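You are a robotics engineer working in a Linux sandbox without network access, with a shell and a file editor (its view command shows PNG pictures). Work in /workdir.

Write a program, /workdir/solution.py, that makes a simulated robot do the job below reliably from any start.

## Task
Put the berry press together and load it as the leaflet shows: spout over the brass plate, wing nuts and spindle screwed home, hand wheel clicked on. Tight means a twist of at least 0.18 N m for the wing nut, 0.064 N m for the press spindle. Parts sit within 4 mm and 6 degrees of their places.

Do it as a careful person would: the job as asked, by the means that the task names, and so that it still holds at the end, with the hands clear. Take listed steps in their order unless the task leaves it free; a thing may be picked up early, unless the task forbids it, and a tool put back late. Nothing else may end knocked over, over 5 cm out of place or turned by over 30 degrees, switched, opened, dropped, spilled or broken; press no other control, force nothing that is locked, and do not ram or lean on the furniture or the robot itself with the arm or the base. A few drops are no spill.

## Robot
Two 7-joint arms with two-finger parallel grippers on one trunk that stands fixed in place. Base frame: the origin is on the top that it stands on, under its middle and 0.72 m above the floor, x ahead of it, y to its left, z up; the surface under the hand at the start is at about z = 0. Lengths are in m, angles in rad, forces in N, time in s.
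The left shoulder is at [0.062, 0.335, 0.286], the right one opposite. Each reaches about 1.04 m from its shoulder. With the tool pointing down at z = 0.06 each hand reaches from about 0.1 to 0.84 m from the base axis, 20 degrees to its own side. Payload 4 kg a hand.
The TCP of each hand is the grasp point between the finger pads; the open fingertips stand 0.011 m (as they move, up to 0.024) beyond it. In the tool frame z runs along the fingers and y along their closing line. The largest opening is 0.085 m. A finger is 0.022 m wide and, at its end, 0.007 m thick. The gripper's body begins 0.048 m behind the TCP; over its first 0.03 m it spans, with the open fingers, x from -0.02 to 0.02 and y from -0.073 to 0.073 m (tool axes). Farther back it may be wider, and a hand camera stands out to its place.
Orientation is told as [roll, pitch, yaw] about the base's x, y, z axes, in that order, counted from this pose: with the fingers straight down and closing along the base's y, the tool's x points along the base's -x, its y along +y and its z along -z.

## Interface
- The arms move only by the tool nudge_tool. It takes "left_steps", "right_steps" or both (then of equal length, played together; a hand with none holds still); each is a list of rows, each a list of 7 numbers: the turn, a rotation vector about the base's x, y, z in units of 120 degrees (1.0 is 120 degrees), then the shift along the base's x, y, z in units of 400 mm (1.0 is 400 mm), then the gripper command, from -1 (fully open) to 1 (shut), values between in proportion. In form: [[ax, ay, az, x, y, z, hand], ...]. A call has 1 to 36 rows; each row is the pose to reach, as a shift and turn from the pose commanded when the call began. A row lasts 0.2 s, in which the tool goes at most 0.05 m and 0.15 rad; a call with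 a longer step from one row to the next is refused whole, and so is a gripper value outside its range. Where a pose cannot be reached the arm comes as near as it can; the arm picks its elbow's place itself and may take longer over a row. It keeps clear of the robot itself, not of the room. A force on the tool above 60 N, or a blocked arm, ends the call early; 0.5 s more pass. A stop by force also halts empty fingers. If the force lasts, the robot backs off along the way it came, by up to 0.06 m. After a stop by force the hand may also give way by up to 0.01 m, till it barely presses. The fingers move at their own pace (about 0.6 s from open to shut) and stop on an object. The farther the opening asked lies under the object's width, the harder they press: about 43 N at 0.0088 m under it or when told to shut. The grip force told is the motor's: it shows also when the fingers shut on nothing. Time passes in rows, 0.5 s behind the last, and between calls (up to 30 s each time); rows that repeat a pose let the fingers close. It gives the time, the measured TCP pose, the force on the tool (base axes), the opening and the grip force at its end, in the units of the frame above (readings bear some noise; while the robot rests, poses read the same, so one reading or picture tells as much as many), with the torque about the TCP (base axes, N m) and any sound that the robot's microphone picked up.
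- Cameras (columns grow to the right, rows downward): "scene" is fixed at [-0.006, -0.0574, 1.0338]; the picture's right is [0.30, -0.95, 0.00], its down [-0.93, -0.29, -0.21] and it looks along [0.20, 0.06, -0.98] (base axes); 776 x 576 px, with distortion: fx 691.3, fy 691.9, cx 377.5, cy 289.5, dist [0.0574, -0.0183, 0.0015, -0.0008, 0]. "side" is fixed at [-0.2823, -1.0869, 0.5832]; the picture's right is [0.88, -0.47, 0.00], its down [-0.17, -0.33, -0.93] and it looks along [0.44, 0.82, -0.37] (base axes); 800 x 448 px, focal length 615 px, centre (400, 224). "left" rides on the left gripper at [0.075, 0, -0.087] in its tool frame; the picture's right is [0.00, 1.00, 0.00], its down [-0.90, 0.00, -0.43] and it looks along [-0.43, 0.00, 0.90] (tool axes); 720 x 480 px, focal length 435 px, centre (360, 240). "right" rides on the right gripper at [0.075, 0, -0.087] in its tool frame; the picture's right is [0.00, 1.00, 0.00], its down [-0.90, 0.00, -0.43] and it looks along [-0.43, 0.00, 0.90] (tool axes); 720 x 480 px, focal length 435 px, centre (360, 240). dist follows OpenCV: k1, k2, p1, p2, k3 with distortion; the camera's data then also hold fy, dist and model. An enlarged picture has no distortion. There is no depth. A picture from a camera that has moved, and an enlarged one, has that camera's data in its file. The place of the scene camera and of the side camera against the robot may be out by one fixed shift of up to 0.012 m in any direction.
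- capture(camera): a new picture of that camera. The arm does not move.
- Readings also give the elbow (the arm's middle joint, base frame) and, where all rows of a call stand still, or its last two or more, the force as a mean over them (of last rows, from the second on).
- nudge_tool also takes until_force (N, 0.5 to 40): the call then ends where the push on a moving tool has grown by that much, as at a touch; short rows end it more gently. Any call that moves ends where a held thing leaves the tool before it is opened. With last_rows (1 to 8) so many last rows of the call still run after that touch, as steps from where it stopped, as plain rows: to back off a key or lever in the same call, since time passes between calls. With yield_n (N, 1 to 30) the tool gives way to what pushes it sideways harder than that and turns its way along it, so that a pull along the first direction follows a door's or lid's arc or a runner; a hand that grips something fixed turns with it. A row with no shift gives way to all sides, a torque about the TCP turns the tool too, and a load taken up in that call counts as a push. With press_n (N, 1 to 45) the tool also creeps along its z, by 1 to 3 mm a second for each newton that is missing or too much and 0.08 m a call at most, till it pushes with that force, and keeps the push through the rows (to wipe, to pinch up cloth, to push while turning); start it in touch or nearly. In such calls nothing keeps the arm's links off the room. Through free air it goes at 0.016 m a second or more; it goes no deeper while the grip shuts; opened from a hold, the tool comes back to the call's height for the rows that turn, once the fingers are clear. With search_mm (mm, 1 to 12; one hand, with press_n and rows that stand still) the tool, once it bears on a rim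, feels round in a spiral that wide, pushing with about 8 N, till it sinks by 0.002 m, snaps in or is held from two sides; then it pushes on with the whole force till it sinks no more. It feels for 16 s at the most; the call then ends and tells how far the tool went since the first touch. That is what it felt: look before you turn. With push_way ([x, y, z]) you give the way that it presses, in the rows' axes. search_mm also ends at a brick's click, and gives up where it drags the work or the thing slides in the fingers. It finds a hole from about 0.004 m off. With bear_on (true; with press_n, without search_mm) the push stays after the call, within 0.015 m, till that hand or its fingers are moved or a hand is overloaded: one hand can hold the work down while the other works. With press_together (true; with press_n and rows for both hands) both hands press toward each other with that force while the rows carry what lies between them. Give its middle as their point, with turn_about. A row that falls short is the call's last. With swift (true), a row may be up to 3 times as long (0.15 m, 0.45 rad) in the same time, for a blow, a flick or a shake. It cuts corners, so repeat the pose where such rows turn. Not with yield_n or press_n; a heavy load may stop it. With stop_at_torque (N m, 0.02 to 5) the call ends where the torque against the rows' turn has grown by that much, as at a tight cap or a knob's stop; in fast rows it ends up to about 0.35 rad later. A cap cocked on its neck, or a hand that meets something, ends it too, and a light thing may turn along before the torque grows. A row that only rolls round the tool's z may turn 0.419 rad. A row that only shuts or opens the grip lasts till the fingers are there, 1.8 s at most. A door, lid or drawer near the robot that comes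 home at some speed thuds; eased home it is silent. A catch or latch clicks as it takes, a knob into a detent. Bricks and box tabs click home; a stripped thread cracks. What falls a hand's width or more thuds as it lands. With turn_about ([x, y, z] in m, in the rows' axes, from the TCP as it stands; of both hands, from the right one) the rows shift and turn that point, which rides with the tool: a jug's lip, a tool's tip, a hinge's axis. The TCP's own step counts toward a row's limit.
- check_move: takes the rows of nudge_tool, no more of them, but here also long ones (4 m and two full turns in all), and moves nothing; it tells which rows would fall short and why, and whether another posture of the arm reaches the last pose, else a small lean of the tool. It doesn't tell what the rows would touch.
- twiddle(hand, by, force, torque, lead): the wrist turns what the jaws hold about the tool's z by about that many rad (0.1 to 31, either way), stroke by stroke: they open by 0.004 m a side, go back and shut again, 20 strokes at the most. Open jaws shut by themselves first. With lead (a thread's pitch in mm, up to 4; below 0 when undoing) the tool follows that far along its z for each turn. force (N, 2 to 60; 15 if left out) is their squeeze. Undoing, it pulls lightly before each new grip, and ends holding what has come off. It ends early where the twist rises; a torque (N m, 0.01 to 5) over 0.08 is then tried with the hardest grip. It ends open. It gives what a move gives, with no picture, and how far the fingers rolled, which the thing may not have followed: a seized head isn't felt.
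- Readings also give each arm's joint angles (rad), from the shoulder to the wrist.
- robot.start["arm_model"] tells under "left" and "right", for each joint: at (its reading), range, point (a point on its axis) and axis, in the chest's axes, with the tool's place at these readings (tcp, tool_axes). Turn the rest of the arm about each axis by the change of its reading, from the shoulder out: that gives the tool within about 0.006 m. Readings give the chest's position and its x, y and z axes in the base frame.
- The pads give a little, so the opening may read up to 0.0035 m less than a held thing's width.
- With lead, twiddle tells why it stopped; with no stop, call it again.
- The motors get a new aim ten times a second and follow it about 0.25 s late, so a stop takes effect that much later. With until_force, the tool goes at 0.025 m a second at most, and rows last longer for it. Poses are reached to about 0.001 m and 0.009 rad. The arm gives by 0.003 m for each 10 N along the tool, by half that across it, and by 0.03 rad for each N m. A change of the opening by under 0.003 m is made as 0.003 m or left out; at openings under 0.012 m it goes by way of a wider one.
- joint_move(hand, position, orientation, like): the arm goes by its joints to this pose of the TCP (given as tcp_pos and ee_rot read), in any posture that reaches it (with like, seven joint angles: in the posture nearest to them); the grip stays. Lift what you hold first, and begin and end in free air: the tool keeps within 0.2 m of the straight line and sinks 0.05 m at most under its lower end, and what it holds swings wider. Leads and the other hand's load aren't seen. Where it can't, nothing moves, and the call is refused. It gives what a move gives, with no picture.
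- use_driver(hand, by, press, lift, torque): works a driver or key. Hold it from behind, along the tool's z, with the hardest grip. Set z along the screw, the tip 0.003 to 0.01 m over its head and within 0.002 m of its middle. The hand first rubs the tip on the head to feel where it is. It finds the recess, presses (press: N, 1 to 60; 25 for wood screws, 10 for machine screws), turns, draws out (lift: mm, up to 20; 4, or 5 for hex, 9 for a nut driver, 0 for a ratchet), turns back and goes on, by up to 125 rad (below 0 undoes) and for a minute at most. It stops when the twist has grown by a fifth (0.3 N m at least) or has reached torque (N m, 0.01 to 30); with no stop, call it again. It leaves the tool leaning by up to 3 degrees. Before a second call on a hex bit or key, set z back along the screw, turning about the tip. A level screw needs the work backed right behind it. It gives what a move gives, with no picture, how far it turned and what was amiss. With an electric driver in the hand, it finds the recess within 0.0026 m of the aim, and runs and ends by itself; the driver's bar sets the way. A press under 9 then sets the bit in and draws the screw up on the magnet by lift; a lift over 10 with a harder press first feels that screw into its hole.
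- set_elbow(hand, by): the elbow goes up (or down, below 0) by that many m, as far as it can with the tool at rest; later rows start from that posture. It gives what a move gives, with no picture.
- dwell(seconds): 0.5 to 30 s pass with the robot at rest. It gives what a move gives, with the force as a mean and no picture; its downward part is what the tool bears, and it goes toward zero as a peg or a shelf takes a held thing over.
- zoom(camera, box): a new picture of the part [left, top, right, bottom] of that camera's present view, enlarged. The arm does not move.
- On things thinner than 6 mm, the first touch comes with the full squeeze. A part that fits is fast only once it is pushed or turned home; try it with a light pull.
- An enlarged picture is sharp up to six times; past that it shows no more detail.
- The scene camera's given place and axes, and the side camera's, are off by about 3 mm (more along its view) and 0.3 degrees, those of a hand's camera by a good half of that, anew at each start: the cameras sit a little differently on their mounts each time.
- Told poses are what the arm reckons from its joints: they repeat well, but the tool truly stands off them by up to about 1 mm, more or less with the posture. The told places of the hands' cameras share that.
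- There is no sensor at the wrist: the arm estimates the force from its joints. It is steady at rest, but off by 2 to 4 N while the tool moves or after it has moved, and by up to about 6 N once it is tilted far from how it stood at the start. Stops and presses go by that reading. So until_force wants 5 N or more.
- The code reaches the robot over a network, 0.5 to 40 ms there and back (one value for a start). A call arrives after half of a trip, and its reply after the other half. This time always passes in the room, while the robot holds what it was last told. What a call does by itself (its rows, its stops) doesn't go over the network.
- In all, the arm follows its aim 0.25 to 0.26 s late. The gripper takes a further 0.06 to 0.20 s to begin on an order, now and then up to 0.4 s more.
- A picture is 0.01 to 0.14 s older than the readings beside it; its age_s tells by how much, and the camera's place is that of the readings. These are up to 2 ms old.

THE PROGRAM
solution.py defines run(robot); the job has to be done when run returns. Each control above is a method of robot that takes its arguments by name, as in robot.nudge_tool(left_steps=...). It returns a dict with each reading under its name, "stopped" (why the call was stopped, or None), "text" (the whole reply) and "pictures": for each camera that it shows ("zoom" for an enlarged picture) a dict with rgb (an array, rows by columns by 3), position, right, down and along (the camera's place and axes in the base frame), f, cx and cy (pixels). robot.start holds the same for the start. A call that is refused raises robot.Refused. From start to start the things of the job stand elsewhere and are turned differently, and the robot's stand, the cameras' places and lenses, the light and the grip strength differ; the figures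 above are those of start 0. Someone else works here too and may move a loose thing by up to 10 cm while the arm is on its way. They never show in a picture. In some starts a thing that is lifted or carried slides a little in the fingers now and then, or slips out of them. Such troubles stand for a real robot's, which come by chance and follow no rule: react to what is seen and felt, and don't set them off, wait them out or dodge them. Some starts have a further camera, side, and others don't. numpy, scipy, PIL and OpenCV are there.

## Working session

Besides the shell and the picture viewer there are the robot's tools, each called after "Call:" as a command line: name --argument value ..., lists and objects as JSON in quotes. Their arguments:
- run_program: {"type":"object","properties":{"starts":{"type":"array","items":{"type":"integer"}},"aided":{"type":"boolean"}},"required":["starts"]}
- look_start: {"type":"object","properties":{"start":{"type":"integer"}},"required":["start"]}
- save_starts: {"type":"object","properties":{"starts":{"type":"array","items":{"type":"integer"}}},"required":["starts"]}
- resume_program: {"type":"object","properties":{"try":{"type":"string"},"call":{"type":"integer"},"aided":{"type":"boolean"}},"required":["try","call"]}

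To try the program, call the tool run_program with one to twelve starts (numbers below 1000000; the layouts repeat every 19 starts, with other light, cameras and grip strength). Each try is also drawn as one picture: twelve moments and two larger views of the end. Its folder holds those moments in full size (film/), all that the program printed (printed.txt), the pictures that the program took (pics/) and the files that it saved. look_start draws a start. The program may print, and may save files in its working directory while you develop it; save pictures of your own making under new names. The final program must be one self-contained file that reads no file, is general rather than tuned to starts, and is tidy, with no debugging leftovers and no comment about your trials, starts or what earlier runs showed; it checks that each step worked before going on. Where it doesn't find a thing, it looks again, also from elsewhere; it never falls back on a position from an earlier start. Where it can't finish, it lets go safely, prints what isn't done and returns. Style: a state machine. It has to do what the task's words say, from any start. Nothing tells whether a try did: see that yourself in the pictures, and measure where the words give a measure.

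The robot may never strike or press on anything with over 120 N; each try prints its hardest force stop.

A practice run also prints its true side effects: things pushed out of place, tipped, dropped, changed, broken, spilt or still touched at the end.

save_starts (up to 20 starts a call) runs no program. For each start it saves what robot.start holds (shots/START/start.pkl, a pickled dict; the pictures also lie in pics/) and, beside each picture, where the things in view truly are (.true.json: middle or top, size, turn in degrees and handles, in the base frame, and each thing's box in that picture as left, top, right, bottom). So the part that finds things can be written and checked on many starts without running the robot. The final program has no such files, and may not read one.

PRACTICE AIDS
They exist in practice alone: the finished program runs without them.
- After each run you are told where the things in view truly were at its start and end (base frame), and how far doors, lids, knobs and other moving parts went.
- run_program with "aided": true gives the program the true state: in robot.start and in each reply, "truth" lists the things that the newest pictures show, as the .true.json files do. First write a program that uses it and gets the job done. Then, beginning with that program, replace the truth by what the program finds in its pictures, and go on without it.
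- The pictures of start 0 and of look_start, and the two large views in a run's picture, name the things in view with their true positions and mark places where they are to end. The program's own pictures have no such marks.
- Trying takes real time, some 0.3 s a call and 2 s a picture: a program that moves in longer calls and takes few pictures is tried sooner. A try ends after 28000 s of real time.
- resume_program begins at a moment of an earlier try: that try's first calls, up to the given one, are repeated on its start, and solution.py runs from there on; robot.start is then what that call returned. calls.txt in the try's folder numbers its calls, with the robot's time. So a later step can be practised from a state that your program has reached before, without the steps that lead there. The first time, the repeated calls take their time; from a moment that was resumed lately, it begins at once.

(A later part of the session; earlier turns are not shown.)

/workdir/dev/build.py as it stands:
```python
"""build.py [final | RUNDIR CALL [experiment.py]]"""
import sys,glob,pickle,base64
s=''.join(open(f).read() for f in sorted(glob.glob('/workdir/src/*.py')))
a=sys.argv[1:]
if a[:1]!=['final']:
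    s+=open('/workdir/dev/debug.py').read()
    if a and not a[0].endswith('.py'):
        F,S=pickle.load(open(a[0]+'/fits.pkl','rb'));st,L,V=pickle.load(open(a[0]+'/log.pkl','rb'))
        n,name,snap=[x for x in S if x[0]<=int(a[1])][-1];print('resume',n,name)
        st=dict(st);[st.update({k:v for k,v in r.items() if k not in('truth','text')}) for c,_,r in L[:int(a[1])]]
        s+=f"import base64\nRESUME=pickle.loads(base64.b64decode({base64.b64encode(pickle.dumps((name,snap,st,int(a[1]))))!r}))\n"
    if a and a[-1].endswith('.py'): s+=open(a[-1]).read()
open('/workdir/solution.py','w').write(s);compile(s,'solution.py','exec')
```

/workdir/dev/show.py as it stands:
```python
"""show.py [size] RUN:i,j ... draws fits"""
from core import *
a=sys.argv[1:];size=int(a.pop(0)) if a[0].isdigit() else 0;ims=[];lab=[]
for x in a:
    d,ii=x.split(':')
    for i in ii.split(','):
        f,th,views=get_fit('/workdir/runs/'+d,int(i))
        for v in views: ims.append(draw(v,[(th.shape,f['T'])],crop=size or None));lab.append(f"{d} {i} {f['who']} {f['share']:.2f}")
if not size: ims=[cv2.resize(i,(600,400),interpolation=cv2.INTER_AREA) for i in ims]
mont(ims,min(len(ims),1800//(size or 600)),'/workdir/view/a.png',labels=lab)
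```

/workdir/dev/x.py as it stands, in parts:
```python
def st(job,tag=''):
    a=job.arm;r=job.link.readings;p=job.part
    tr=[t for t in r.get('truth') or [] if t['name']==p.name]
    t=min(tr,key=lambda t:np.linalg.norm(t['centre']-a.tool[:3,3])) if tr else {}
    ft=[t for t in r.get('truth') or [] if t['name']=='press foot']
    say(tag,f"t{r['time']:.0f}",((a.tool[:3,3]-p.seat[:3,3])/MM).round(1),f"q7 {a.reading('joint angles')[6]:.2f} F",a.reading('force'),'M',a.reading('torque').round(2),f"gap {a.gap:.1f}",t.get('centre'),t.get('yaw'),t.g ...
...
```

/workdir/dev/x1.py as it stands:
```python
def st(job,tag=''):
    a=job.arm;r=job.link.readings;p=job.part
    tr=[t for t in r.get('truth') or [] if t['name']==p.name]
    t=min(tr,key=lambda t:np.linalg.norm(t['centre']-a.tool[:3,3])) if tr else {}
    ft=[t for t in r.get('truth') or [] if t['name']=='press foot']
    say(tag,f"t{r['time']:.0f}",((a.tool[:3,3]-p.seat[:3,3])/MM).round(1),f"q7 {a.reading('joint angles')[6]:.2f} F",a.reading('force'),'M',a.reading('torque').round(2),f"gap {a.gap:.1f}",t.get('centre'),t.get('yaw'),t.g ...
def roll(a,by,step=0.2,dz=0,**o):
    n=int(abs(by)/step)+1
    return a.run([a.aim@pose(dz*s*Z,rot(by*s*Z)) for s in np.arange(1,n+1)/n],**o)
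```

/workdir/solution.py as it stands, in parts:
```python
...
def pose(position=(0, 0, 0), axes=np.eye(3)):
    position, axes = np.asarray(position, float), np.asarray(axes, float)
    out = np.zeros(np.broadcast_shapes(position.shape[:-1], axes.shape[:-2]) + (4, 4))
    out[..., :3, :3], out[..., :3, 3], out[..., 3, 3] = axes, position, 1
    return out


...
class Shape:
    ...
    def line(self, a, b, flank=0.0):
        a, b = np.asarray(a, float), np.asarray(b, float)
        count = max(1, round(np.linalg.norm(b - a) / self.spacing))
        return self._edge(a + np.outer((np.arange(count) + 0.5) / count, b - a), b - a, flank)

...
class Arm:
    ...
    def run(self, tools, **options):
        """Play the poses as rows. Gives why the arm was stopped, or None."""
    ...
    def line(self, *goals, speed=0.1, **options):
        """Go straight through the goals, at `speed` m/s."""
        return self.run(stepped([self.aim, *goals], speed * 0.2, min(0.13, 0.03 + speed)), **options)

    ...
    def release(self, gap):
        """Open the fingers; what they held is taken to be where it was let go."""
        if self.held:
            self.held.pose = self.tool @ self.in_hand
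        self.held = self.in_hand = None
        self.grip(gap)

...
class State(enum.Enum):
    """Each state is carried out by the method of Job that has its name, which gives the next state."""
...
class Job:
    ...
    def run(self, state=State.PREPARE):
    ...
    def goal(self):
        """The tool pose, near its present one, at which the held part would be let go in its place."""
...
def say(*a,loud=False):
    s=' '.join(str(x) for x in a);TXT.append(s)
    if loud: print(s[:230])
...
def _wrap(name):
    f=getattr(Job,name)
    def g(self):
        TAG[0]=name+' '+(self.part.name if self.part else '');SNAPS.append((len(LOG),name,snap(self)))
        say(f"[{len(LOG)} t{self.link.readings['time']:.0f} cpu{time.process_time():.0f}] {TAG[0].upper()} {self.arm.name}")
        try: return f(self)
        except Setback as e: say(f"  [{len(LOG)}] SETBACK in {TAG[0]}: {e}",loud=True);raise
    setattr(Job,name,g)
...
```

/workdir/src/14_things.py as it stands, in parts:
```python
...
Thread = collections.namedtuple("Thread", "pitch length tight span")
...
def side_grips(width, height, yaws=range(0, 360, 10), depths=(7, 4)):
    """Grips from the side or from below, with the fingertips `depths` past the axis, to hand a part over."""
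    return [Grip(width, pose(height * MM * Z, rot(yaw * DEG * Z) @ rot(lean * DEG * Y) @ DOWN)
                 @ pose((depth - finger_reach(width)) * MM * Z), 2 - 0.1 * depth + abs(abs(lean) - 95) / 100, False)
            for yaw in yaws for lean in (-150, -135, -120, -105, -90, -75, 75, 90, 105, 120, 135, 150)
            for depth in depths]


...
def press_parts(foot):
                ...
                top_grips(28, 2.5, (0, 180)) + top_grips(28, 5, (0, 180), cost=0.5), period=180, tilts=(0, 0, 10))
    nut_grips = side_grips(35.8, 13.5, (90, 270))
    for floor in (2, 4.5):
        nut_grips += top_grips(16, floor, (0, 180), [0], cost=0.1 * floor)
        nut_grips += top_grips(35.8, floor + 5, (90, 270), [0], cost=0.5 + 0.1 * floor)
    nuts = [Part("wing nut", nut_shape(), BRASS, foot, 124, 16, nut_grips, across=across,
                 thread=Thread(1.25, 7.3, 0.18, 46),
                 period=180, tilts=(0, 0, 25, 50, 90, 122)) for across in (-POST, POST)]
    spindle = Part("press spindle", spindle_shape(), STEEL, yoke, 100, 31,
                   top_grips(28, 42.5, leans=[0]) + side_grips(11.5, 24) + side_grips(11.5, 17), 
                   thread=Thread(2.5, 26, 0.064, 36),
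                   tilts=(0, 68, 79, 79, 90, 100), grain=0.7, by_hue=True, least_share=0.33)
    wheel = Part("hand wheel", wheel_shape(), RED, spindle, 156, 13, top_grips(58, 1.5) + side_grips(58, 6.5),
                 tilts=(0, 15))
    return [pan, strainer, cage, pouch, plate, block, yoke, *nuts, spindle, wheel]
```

```bash
cd /workdir && ls runs/019_start8 runs/019_start8/film start0/pics; tail -5 runs/019_start8/calls.txt; tail -3 runs/018_start8/calls.txt; grep -v '^    #' runs/017_start8/log.txt | cut -c1-200 | tail -30; cat runs/018_start8/log.txt | cut -c1-260 | head -60
```

```text
runs/019_start8:
calls.txt
film
film.png
fits.pkl
log.pkl
log.txt
printed.txt
solution.py

runs/019_start8/film:
00_846s.png
01_846s.png
02_891s.png
03_891s.png
04_891s.png
05_938s.png
06_938s.png
07_989s.png
08_989s.png
09_989s.png
10_1024s.png
11_1024s.png

start0/pics:
000_left.json
000_left.png
000_right.json
000_right.png
000_scene.json
000_scene.png
000_side.json
000_side.png
758 1020.0 s nudge_tool
759 1020.9 s nudge_tool
760 1021.8 s nudge_tool
761 1023.1 s nudge_tool
762 1024.0 s nudge_tool
662 896.2 s nudge_tool
663 898.1 s nudge_tool
664 899.2 s nudge_tool
[587 t777 cpu5] VERIFY WING NUT right
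   fit11 measure_press press foot s 0.69 d [ 0.1  0.3 -1. ] r [0. 0. 0.] at [247.1  52.3  -1. ] tilt 0.0 yaw 41.8 err [-0.2 -0.9 -1.5] ttilt 0
   fit12 measure_press wing nut s 0.81 d [ 0.3  0.5 -0.5] r [-0.3 -0.2 26.4] at [298.8  98.4 123.5] tilt 0.4 yaw 32.7 err [-0.2 -0.6  0. ] ttilt 0
[594 t781 cpu6] NEXT_PART PRESS SPINDLE right
[594 t781 cpu6] AIM PRESS SPINDLE right
   fit13 measure_press press foot s 0.63 d [-0.7  0.8 -0.5] r [ 0.  0. -0.] at [246.5  53.1  -0.5] tilt 0.0 yaw 41.7 err [-0.9 -0.1 -1. ] ttilt 0
   fit14 measure_press press yoke s 0.68 d [ 0.1 -0.4 -2.4] r [ 0.2 -0.2  0.1] at [246.3  52.8 112. ] tilt 0.2 yaw -138.8 err [-0.7 -0.2 -0.3] ttilt 0
[606 t804 cpu9] LOCATE PRESS SPINDLE right
   fit15 locate press spindle s 0.54 d [-1.  -3.7 -1.4] r [147.9 -51.7 -62.3] at [ 526.9 -186.5    6.7] tilt 68.4 yaw 78.9 err [-0.9 -0.5  0.4] ttilt 66
[611 t809 cpu10] PICK PRESS SPINDLE right
   take right w 11.5 cost 1.35 final False lean 90 worldlean 22 q [ 0.22  0.94 -0.02  1.26 -0.11  1.31 -0.46]
   fit16 take press spindle s 0.53 d [-0.1 -0.3  0. ] r [ 0.  0. -0.] at [ 527.1 -186.4    6.5] tilt 68.4 yaw 78.9 err [-0.6 -0.5  0.1] ttilt 66
   fit17 _see_held press spindle s 0.44 d [ 5.7  0.4 -5.3] r [0. 0. 0.] at [ 533.8 -188.6    9.3] tilt 68.7 yaw 78.5 err [ 6.1 -2.5  2.9] ttilt 66
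   fit18 _see_held press spindle s 0.44 d [ 6.2  0.4 -6.3] r [ 0.   5.2 -0. ] at [ 535.6 -188.9   13.1] tilt 73.9 yaw 77.6 err [ 6.9 -2.6  3.7] ttilt 66
[618 t820 cpu12] HAND_OVER PRESS SPINDLE right
   fit19 _see_held press spindle s 0.42 d [-2.1 -1.   1.7] r [0. 0. 0.] at [ 440.9 -322.1   46.1] tilt 45.4 yaw 6.9 err [0.9 2.4 1.2] ttilt 43
   fit20 _see_held press spindle s 0.42 d [-3.3 -1.1  2.9] r [ 0.  -2.6 -0. ] at [ 440.9 -319.3   45. ] tilt 42.8 yaw 7.2 err [1.  4.1 1.3] ttilt 43
   fit21 hand_over press spindle s 0.55 d [-1.9 -7.1 -0.8] r [ 0.6 13.1 13.2] at [ 438.6 -323.2   43.7] tilt 42.3 yaw 21.4 err [-0.9  0.   0.1] ttilt 43
   take left w 28 cost 0.00 final True lean 0 worldlean 42 q [ 0.4   0.94 -0.66  1.5  -0.1   0.3   0.21]
   fit22 take press spindle s 0.62 d [ 0.  -0.1  0. ] r [ 0. -0.  0.] at [ 438.7 -323.3   43.7] tilt 42.3 yaw 21.4 err [-0.8 -0.1  0.2] ttilt 43
   fit23 _see_held press spindle s 0.50 d [-0.2 -0.2  0.4] r [0. 0. 0.] at [ 439.  -322.9   43.6] tilt 42.3 yaw 21.4 err [-0.7  0.3  0.1] ttilt 43
   fit24 _see_held press spindle s 0.51 d [-0.9 -0.2  0.8] r [ 0.  -1.3 -0. ] at [ 438.  -322.4   42.6] tilt 41.4 yaw 21.2 err [-1.1  0.4 -0.6] ttilt 43
   fit25 _see_held press spindle s 0.47 d [ 3.2  0.8 -3.7] r [0. 0. 0.] at [ 440.6 -322.5   48.2] tilt 42.2 yaw 21.5 err [0.9 0.6 4.8] ttilt 43
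   fit26 _see_held press spindle s 0.49 d [0.  0.5 0.9] r [ 0.   3.7 -0. ] at [ 440.1 -324.9   44.3] tilt 44.9 yaw 22.2 err [-1.1 -0.6 -0.3] ttilt 43
[636 t846 cpu14] CARRY PRESS SPINDLE left
   fit27 _see_held press spindle s 0.41 d [ 1.4 -0.5 -1.5] r [-0.  0.  0.] at [246.   54.8 142.9] tilt 0.2 yaw 161.6 err [-0.1  1.6  1.3] ttilt 3
   fit28 _see_held press spindle s 0.45 d [ 2.5 -0.5 -3. ] r [-0.  -1.5 -0. ] at [246.   55.1 144.3] tilt 1.3 yaw 161.6 err [-0.   2.9  2.7] ttilt 3
   fit29 _see_held press spindle s 0.43 d [-0.  -0.2  0.1] r [-0.  0. -0.] at [246.1  52.8 140.7] tilt 0.1 yaw 161.6 err [-0.9  3.8  3.1] ttilt 1
   fit30 _see_held press spindle s 0.43 d [-0.  -0.2  0.1] r [-0.  -0.2 -0. ] at [246.1  52.7 140.7] tilt 0.2 yaw 161.6 err [-0.9  3.7  3.2] ttilt 1
fitted 9/11 real 654 cpu 15
[636 t846 cpu1] CARRY PRESS SPINDLE left
   fit0 _see_held press spindle s 0.40 d [0. 0. 0.] r [-0. -0.  0.] at [246.8  53.1 141.2] tilt 0.3 yaw 146.8 err [-0.4  0.1  0.7] ttilt 1
   fit1 _see_held press spindle s 0.40 d [0.7 0.3 0.5] r [-0.   4.5 -0. ] at [248.   55.9 140.6] tilt 4.6 yaw 146.9 err [-0.1  0.3 -0.1] ttilt 1
    # 640 nudge_tool left {} [] z 207.5 F [ 0.4 -0.7 -1.8] M [ 0.2  -0.14  0.08] gap 27.7 grip 37.6 q7 -2.169
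hover t853 [  0.2   0.  107.5] q7 -2.17 F [ 0.4 -0.7 -1.8] M [ 0.2  -0.14  0.08] gap 27.7 [0.247, 0.053, 0.175] 1.0 1 42.0 None
    # 641 nudge_tool left {'until_force': 6} ['stopped in row 15 (left hand): FORCE'] z 178.9 F [0.1 0.3 1.3] M [ 0.16 -0.05  0.04] gap 27.2 grip 36.4 q7 -2.152
touch t856 [ 0.2  0.  78.9] q7 -2.15 F [0.1 0.3 1.3] M [ 0.16 -0.05  0.04] gap 27.2 [0.247, 0.053, 0.146] -1.0 0 42.0 stopped in row 15 (left hand): the force on the tool changed
[246.8  52.9 112.5] tilt 0.3 yaw 146.7
    # 643 nudge_tool left {'press_n': 3} [] z 177.7 F [ 2.  -1.8  1.5] M [ 0.29 -0.01 -0.05] gap 27.2 grip 36.1 q7 0.435
    # 644 nudge_tool left {'press_n': 3} [] z 176.5 F [-1.  -0.6  2.3] M [ 0.04 -0.1   0.06] gap 27.2 grip 36.4 q7 2.173
first t865 [ 0.3 -0.1 76.5] q7 2.17 F [-1.  -0.6  2.3] M [ 0.04 -0.1   0.06] gap 27.2 [0.247, 0.053, 0.144] 89.0 0 42.0 None
    # 645 nudge_tool left {} [] z 175.3 F [-1.  -0.2  2.4] M [ 0.11 -0.22  0.09] gap 36.4 grip 0.0 q7 2.169
open t866 [ 0.2  0.1 75.3] q7 2.17 F [-1.  -0.2  2.4] M [ 0.11 -0.22  0.09] gap 36.4 [0.247, 0.053, 0.144] 89.0 0 42.0 None
    # 646 nudge_tool left {} [] z 175.4 F [-1.  -0.1  2.5] M [ 0.1  -0.22  0.09] gap 36.4 grip 0.1 q7 2.169
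    # 649 nudge_tool left {} [] z 176.3 F [ 2.  -0.9 -1. ] M [ 0.06 -0.11 -0.01] gap 27.2 grip 38.1 q7 -1.269
    # 650 nudge_tool left {'stop_at_torque': 0.5} [] z 174.9 F [ 1.5 -3.7  1.4] M [ 0.09 -0.02  0.14] gap 27.2 grip 38.2 q7 0.379
    # 651 nudge_tool left {'stop_at_torque': 0.5} [] z 174.1 F [-3.7 -3.4  1.4] M [ 0.21 -0.28 -0.06] gap 27.2 grip 37.7 q7 1.497
0 t877 [-0.5  0.5 74.1] q7 1.50 F [-3.7 -3.4  1.4] M [ 0.21 -0.28 -0.06] gap 27.2 [0.247, 0.053, 0.142] 178.0 0 42.0 None
    # 652 nudge_tool left {} [] z 174.5 F [-0.8 -1.7  0.3] M [ 0.32 -0.2  -0.09] gap 36.1 grip 0.0 q7 1.504
    # 655 nudge_tool left {} [] z 174.7 F [ 1.2 -2.6  1.5] M [ 0.29 -0.17  0.08] gap 27.2 grip 38.1 q7 -1.326
    # 656 nudge_tool left {'stop_at_torque': 0.5} [] z 173.1 F [ 1.5 -3.7  0. ] M [ 0.1   0.13 -0.22] gap 27.2 grip 38.3 q7 0.339
    # 657 nudge_tool left {'stop_at_torque': 0.5} [] z 172.5 F [ 0.5 -0.5 -0.3] M [ 0.02 -0.13 -0.08] gap 27.2 grip 37.8 q7 1.491
1 t887 [-0.2  0.1 72.5] q7 1.49 F [ 0.5 -0.5 -0.3] M [ 0.02 -0.13 -0.08] gap 27.2 [0.247, 0.053, 0.14] -93.0 0 42.0 None
    # 658 nudge_tool left {} [] z 172.4 F [ 0.9 -0.2  0.3] M [ 0.17 -0.04 -0.14] gap 36.1 grip 0.1 q7 1.497
    # 661 nudge_tool left {} [] z 171.9 F [ 1.3 -1.1  1.6] M [ 0.1  -0.28 -0.1 ] gap 26.9 grip 37.2 q7 -1.314
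    # 662 nudge_tool left {'stop_at_torque': 0.5} [] z 170.8 F [ 0.7 -5.7  3.3] M [ 0.37 -0.39  0.21] gap 26.9 grip 37.7 q7 0.335
    # 663 nudge_tool left {'stop_at_torque': 0.5} [] z 169.9 F [-1.3 -2.7  2. ] M [ 0.39 -0.27  0.35] gap 27.2 grip 37.5 q7 1.482
2 t898 [-0.1  0.3 69.9] q7 1.48 F [-1.3 -2.7  2. ] M [ 0.39 -0.27  0.35] gap 27.2 [0.247, 0.053, 0.137] -1.0 0 42.0 None
    # 664 nudge_tool left {} [] z 169.9 F [-0.7 -2.   1.8] M [ 0.44 -0.25 -0.14] gap 36.4 grip 0.1 q7 1.489
fitted 9/11 real 96 cpu 2
```

```bash
cd /workdir && python - <<'E'
import re
p='src/14_things.py';s=open(p).read()
s=s.replace('yoke, 100, 31,','yoke, 102.5, 28,').replace('side_grips(11.5, 17), \n','side_grips(11.5, 17),\n').replace('Thread(2.5, 26, 0.064, 36)','Thread(3, 9, 0.064, 36)').replace('spindle, 156, 13,','spindle, 158.7, 13,')
open(p,'w').write(s)
E
cat dev/x1.py > dev/x.py; cat >> dev/x.py <<'E'
def extra(job):
    r=job.link.readings
    say('  keys',[k for k in r if not k.startswith(('left_','right_','chest'))],[l for l in r['text'].split('\n') if not l.startswith(('left_','right_','left joints','right joints','chest','time','every row'))],loud=True)
def click(job):
    a=job.arm;p=job.part
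    st(job,'hover')
    g=job.goal()
    a.line(pose(0.015*Z)@g,pose(-0.004*Z)@g,speed=0.008,until_force=6);st(job,'touch');extra(job)
    for f in (8,14,20,28,36,45):
        a.run([a.aim]*10,press_n=f);st(job,f'press{f}');extra(job)
    a.run([a.aim]*3);st(job,'rest')
    a.line(pose(0.008*Z)@a.aim,speed=0.005,until_force=6);st(job,'pull');extra(job)
    a.run([a.aim]*3);st(job,'rest')
    a.release(70);st(job,'open')
    a.line(pose(0.035*Z)@a.aim)
    return State.VERIFY
def EXPERIMENT(job):
    a=job.arm;p=job.part;a.held=None;p.pose=p.seat;a.asked_gap=36
    a.line(pose(0.04*Z)@a.aim)
    Job.click_on=click;_wrap('click_on')
    job.run(State.VERIFY)
E
python dev/build.py runs/017_start8 636 dev/x.py; grep -n "RESUME\[3\]" solution.py | head -2
```

```text
resume 636 carry
1692:            LOG.extend([('old',{},{})]*RESUME[3])
```

Call:
resume_program --try "018_start8" --call 664 --aided true

```text
start 8: the program ran to its end; ended at 961 s after 43 calls; force stops 0; side effects: none; picture: runs/020_start8/film.png
truly, at the start (base frame, m): press foot middle [0.252, 0.048, 0.07], turned 42.0 degrees; juice pan middle [0.422, 0.278, 0.022], turned -11.0 degrees; strainer plate middle [0.209, 0.266, 0.017], turned -120.0 degrees; slatted cage middle [0.245, 0.462, 0.04], turned -139.0 degrees; berry pouch middle [0.28, -0.181, 0.028], turned -85.0 degrees; press plate middle [0.183, -0.2, 0.012], turned 102.0 degrees; thrust block middle [0.258, -0.353, 0.011], turned -23.0 degrees; press yoke middle [0.316, -0.272, 0.019], turned 156.0 degrees; wing nut middle [0.474, -0.11, 0.02], turned -76.0 degrees; wing nut middle [0.373, -0.119, 0.02], turned 102.0 degrees; press spindle middle [0.498, -0.174, 0.019], turned -27.0 degrees; hand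 wheel middle [0.361, 0.457, 0.019], turned -95.0 degrees; berry press leaflet middle [0.624, 0.119, 0.133], turned -90.0 degrees; right berry press parts board middle [0.357, -0.195, 0.019], turned -90.0 degrees; left berry press parts board middle [0.339, 0.361, 0.005], turned -93.0 degrees
truly, at the end (base frame, m): press foot middle [0.252, 0.048, 0.07], turned 42.0 degrees; juice pan middle [0.256, 0.043, 0.026], turned 42.0 degrees; strainer plate middle [0.247, 0.052, 0.025], turned -127.0 degrees; slatted cage middle [0.247, 0.052, 0.052], turned 83.0 degrees; berry pouch middle [0.248, 0.052, 0.05], turned -64.0 degrees; press plate middle [0.247, 0.052, 0.08], turned 97.0 degrees; thrust block middle [0.247, 0.052, 0.089], turned 53.0 degrees; press yoke middle [0.247, 0.053, 0.121], turned -139.0 degrees; wing nut middle [0.196, 0.007, 0.133], turned 139.0 degrees; wing nut middle [0.299, 0.099, 0.133], turned -147.0 degrees; press spindle middle [0.247, 0.053, 0.137], turned 0.0 degrees; hand wheel middle [0.247, 0.053, 0.169], turned -168.0 degrees; left berry press parts board middle [0.339, 0.361, 0.005], turned -93.0 degrees; berry press leaflet middle [0.624, 0.119, 0.133], turned -90.0 degrees; right berry press parts board middle [0.357, -0.195, 0.019], turned -90.0 degrees
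3 -0.1 22.5] q7 -0.34 F [ 2.2 -1.   1.5] M [0.48 0.22 0.05] gap 57.7 [0.247, 0.052, 0.171] -175.0 0 42.0 stopped in row 17 (left hand): the force on the tool changed
  keys ['stopped', 'text', 'time', "left joints allow a turn about the tool's z of", 'stopped in row 17 (left hand)', 'truth', 'pictures'] ["stopped in row 17 (left hand): the force on the tool changed by as much as was asked; the
press8 t938 [ 0.4 -0.1 22.3] q7 -0.34 F [ 1.4 -0.1  6.5] M [0.51 0.17 0.05] gap 57.7 [0.247, 0.052, 0.17] -175.0 0 42.0 None
  keys ['stopped', 'text', 'time', "left joints allow a turn about the tool's z of", 'truth', 'pictures'] []
press14 t940 [ 0.4 -0.2 22.2] q7 -0.34 F [ 0.6  1.  11.8] M [0.52 0.19 0.06] gap 57.7 [0.247, 0.052, 0.17] -175.0 0 42.0 None
  keys ['stopped', 'text', 'time', "left joints allow a turn about the tool's z of", 'truth', 'pictures'] []
press20 t943 [ 0.8 -1.2 17.6] q7 -0.36 F [ 1.4  0.9 16.6] M [0.26 0.2  0.01] gap 56.0 [0.247, 0.052, 0.17] -169.0 0 42.0 None
  keys ['stopped', 'text', 'time', "left joints allow a turn about the tool's z of", 'truth', 'pictures'] []
press28 t945 [ 0.7 -1.1 15.8] q7 -0.36 F [ 0.9  3.9 26.8] M [ 0.33  0.15 -0.08] gap 56.0 [0.247, 0.053, 0.169] -169.0 0 42.0 None
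  keys ['stopped', 'text', 'time', "left joints allow a turn about the tool's z of", 'heard', 'truth', 'pictures'] ['heard: snap']
press36 t948 [  1.8  -2.7 -11.6] q7 -0.42 F [ 2.4 -4.1 13. ] M [0.39 0.11 0.13] gap 58.8 [0.247, 0.053, 0.169] -168.0 0 42.0 None
  keys ['stopped', 'text', 'time', "left joints allow a turn about the tool's z of", 'truth', 'pictures'] []
press45 t950 [  2.1  -2.1 -21.9] q7 -0.45 F [-1.2  6.6 40.8] M [ 0.2  -0.19 -0.06] gap 62.4 [0.247, 0.053, 0.169] -168.0 0 42.0 None
  keys ['stopped', 'text', 'time', "left joints allow a turn about the tool's z of", 'truth', 'pictures'] []
rest t951 [  2.1  -2.1 -22.3] q7 -0.45 F [-1.   6.5 40.1] M [ 0.18 -0.19 -0.07] gap 62.7 [0.247, 0.053, 0.169] -168.0 0 42.0 None
pull t954 [  1.9  -2.1 -20.8] q7 -0.47 F [-2.3  0.6 21.9] M [ 0.56 -0.98 -0.03] gap 60.5 [0.247, 0.053, 0.169] -168.0 0 42.0 None
  keys ['stopped', 'text', 'time', "left joints allow a turn about the tool's z of", 'truth', 'pictures'] []
rest t955 [  1.9  -2.1 -20.7] q7 -0.47 F [-2.7  0.5 22. ] M [ 0.58 -1.01 -0.02] gap 60.5 [0.247, 0.053, 0.169] -168.0 0 42.0 None
open t957 [  2.2  -2.  -19.8] q7 -0.47 F [-1.2  0.6  2.8] M [ 0.09 -0.42 -0.07] gap 71.1 [0.247, 0.053, 0.169] -168.0 0 42.0 None
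fitted 11/11 real 120 cpu 6
```

```bash
cd /workdir && cat runs/020_start8/log.txt | grep -v keys | cut -c1-230 | head -48
```

```text
[637 t901 cpu1] VERIFY PRESS SPINDLE left
   fit0 measure_press press foot s 0.59 d [ 0.4  0.  -1. ] r [ 0.  0. -0.] at [246.9  53.1  -1. ] tilt 0.0 yaw 41.7 err [-0.5 -0.1 -1.6] ttilt 0
   fit1 measure_press press spindle s 0.65 d [0.2 0.  1. ] r [1.2 0.1 4.7] at [246.3  53.5 103.4] tilt 1.2 yaw 46.4 err [-0.6 -0.2  0.9] ttilt 0
[644 t908 cpu2] NEXT_PART HAND WHEEL left
[644 t908 cpu2] AIM HAND WHEEL left
[644 t908 cpu3] LOCATE HAND WHEEL left
   fit2 locate hand wheel s 0.86 d [ 0.1  0.1 -2. ] r [  1.1  -2.1 -99.8] at [360.6 457.    9.2] tilt 0.1 yaw 167.2 err [-0.4 -0.  -2. ] ttilt 0
[649 t916 cpu3] PICK HAND WHEEL left
   take left w 58 cost 0.00 final True lean 0 worldlean 0 q [-0.67  0.53 -0.36  2.22  0.42  0.46 -0.32]
   fit3 take hand wheel s 0.83 d [ 0.  -0.1  0. ] r [ 0.  0. -0.] at [360.7 457.    9.2] tilt 0.1 yaw 167.2 err [-0.3 -0.  -2.1] ttilt 0
    # 653 nudge_tool left {'until_force': 8} [] z 29.8 F [ 1.3 -0.2  2.3] M [ 0.29 -0.03  0.02] gap 70.3 grip 0.1 q7 -0.372
    # 654 nudge_tool left {} [] z 29.8 F [0.9 0.3 1.8] M [ 0.2  -0.03  0.09] gap 57.7 grip 37.3 q7 -0.38
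   fit4 _see_held hand wheel s 0.81 d [-0.4 -0.  -0.2] r [-0.  0. -0.] at [361.3 456.8   9.2] tilt 0.4 yaw 167.3 err [ 0.3 -0.2 -1.1] ttilt 0
   fit5 _see_held hand wheel s 0.82 d [-0.3 -0.  -0.1] r [ 0.  -0.1  0. ] at [361.3 456.8   9.1] tilt 0.4 yaw 167.3 err [ 0.3 -0.2 -1.1] ttilt 0
[656 t925 cpu5] CARRY HAND WHEEL left
   fit6 _see_held hand wheel s 0.76 d [-0.4 -0.  -0.2] r [-0.  0. -0.] at [246.4  51.9 182.8] tilt 0.2 yaw 87.0 err [-0.6 -0.1 -1.5] ttilt 1
   fit7 _see_held hand wheel s 0.76 d [-0.4 -0.  -0.1] r [-0.  -0.1  0. ] at [246.4  52.  182.7] tilt 0.1 yaw 87.0 err [-0.6 -0.  -1.5] ttilt 1
    # 660 nudge_tool left {} [] z 203.5 F [ 1.1 -0.3  0.5] M [ 0.17  0.26 -0.05] gap 57.7 grip 37.2 q7 -0.298
[660 t931 cpu5] CLICK_ON HAND WHEEL left
hover t931 [ 0.2  0.2 43.9] q7 -0.30 F [ 1.1 -0.3  0.5] M [ 0.17  0.26 -0.05] gap 57.7 [0.247, 0.053, 0.192] -175.0 1 42.0 None
    # 661 nudge_tool left {'until_force': 6} ['stopped in row 17 (left hand): FORCE'] z 182.1 F [ 2.2 -1.   1.5] M [0.48 0.22 0.05] gap 57.7 grip 37.1 q7 -0.342
touch t935 [ 0.3 -0.1 22.5] q7 -0.34 F [ 2.2 -1.   1.5] M [0.48 0.22 0.05] gap 57.7 [0.247, 0.052, 0.171] -175.0 0 42.0 stopped in row 17 (left hand): the force on the tool changed
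    # 662 nudge_tool left {'press_n': 8} [] z 181.9 F [ 1.4 -0.1  6.5] M [0.51 0.17 0.05] gap 57.7 grip 37.4 q7 -0.344
press8 t938 [ 0.4 -0.1 22.3] q7 -0.34 F [ 1.4 -0.1  6.5] M [0.51 0.17 0.05] gap 57.7 [0.247, 0.052, 0.17] -175.0 0 42.0 None
    # 663 nudge_tool left {'press_n': 14} [] z 181.8 F [ 0.6  1.  11.8] M [0.52 0.19 0.06] gap 57.7 grip 37.0 q7 -0.344
press14 t940 [ 0.4 -0.2 22.2] q7 -0.34 F [ 0.6  1.  11.8] M [0.52 0.19 0.06] gap 57.7 [0.247, 0.052, 0.17] -175.0 0 42.0 None
    # 664 nudge_tool left {'press_n': 20} [] z 177.2 F [ 1.4  0.9 16.6] M [0.26 0.2  0.01] gap 56.0 grip 32.1 q7 -0.356
press20 t943 [ 0.8 -1.2 17.6] q7 -0.36 F [ 1.4  0.9 16.6] M [0.26 0.2  0.01] gap 56.0 [0.247, 0.052, 0.17] -169.0 0 42.0 None
    # 665 nudge_tool left {'press_n': 28} ['heard: snap'] z 175.4 F [ 0.9  3.9 26.8] M [ 0.33  0.15 -0.08] gap 56.0 grip 32.4 q7 -0.358
press28 t945 [ 0.7 -1.1 15.8] q7 -0.36 F [ 0.9  3.9 26.8] M [ 0.33  0.15 -0.08] gap 56.0 [0.247, 0.053, 0.169] -169.0 0 42.0 None
    # 666 nudge_tool left {'press_n': 36} [] z 148.0 F [ 2.4 -4.1 13. ] M [0.39 0.11 0.13] gap 58.8 grip 32.8 q7 -0.421
press36 t948 [  1.8  -2.7 -11.6] q7 -0.42 F [ 2.4 -4.1 13. ] M [0.39 0.11 0.13] gap 58.8 [0.247, 0.053, 0.169] -168.0 0 42.0 None
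    # 667 nudge_tool left {'press_n': 45} [] z 137.7 F [-1.2  6.6 40.8] M [ 0.2  -0.19 -0.06] gap 62.4 grip 23.8 q7 -0.45
press45 t950 [  2.1  -2.1 -21.9] q7 -0.45 F [-1.2  6.6 40.8] M [ 0.2  -0.19 -0.06] gap 62.4 [0.247, 0.053, 0.169] -168.0 0 42.0 None
rest t951 [  2.1  -2.1 -22.3] q7 -0.45 F [-1.   6.5 40.1] M [ 0.18 -0.19 -0.07] gap 62.7 [0.247, 0.053, 0.169] -168.0 0 42.0 None
    # 669 nudge_tool left {'until_force': 6} [] z 138.8 F [-2.3  0.6 21.9] M [ 0.56 -0.98 -0.03] gap 60.5 grip 23.9 q7 -0.471
pull t954 [  1.9  -2.1 -20.8] q7 -0.47 F [-2.3  0.6 21.9] M [ 0.56 -0.98 -0.03] gap 60.5 [0.247, 0.053, 0.169] -168.0 0 42.0 None
rest t955 [  1.9  -2.1 -20.7] q7 -0.47 F [-2.7  0.5 22. ] M [ 0.58 -1.01 -0.02] gap 60.5 [0.247, 0.053, 0.169] -168.0 0 42.0 None
    # 671 nudge_tool left {} [] z 139.8 F [-1.2  0.6  2.8] M [ 0.09 -0.42 -0.07] gap 71.1 grip 0.7 q7 -0.473
open t957 [  2.2  -2.  -19.8] q7 -0.47 F [-1.2  0.6  2.8] M [ 0.09 -0.42 -0.07] gap 71.1 [0.247, 0.053, 0.169] -168.0 0 42.0 None
[672 t958 cpu5] VERIFY HAND WHEEL left
   fit8 measure_press press foot s 0.63 d [ 0.4 -0.  -0.7] r [ 0.   0.  -0.1] at [247.2  53.1  -0.7] tilt 0.0 yaw 41.6 err [-0.1 -0.1 -1.3] ttilt 0
   fit9 measure_press hand wheel s 0.13 d [-4.8 -4.7  7.7] r [-43.4  11.1   9.9] at [243.2  40.5 127.9] tilt 43.5 yaw 103.5 err [ -3.2  -7.2 -35.5] ttilt 0
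[679 t961 cpu6] NEXT_PART  left
[679 t961 cpu6] FINISH  left
fitted 11/11 real 120 cpu 6
```

View /workdir/runs/020_start8/film.png

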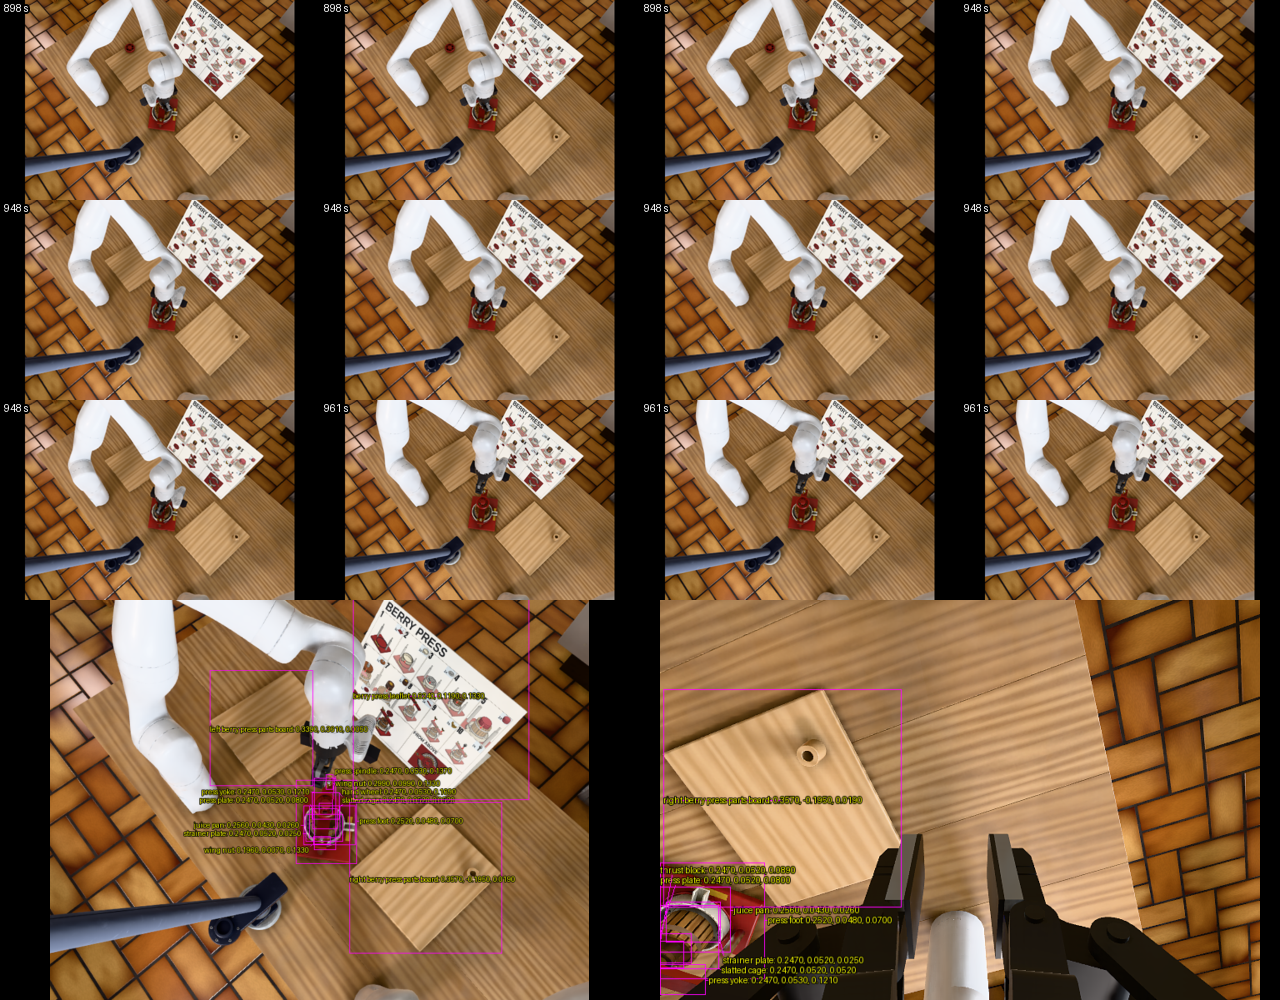

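```bash
cd /workdir/dev && python show.py 450 020_start8:1,2,6,9
```

```text
(no output)
```

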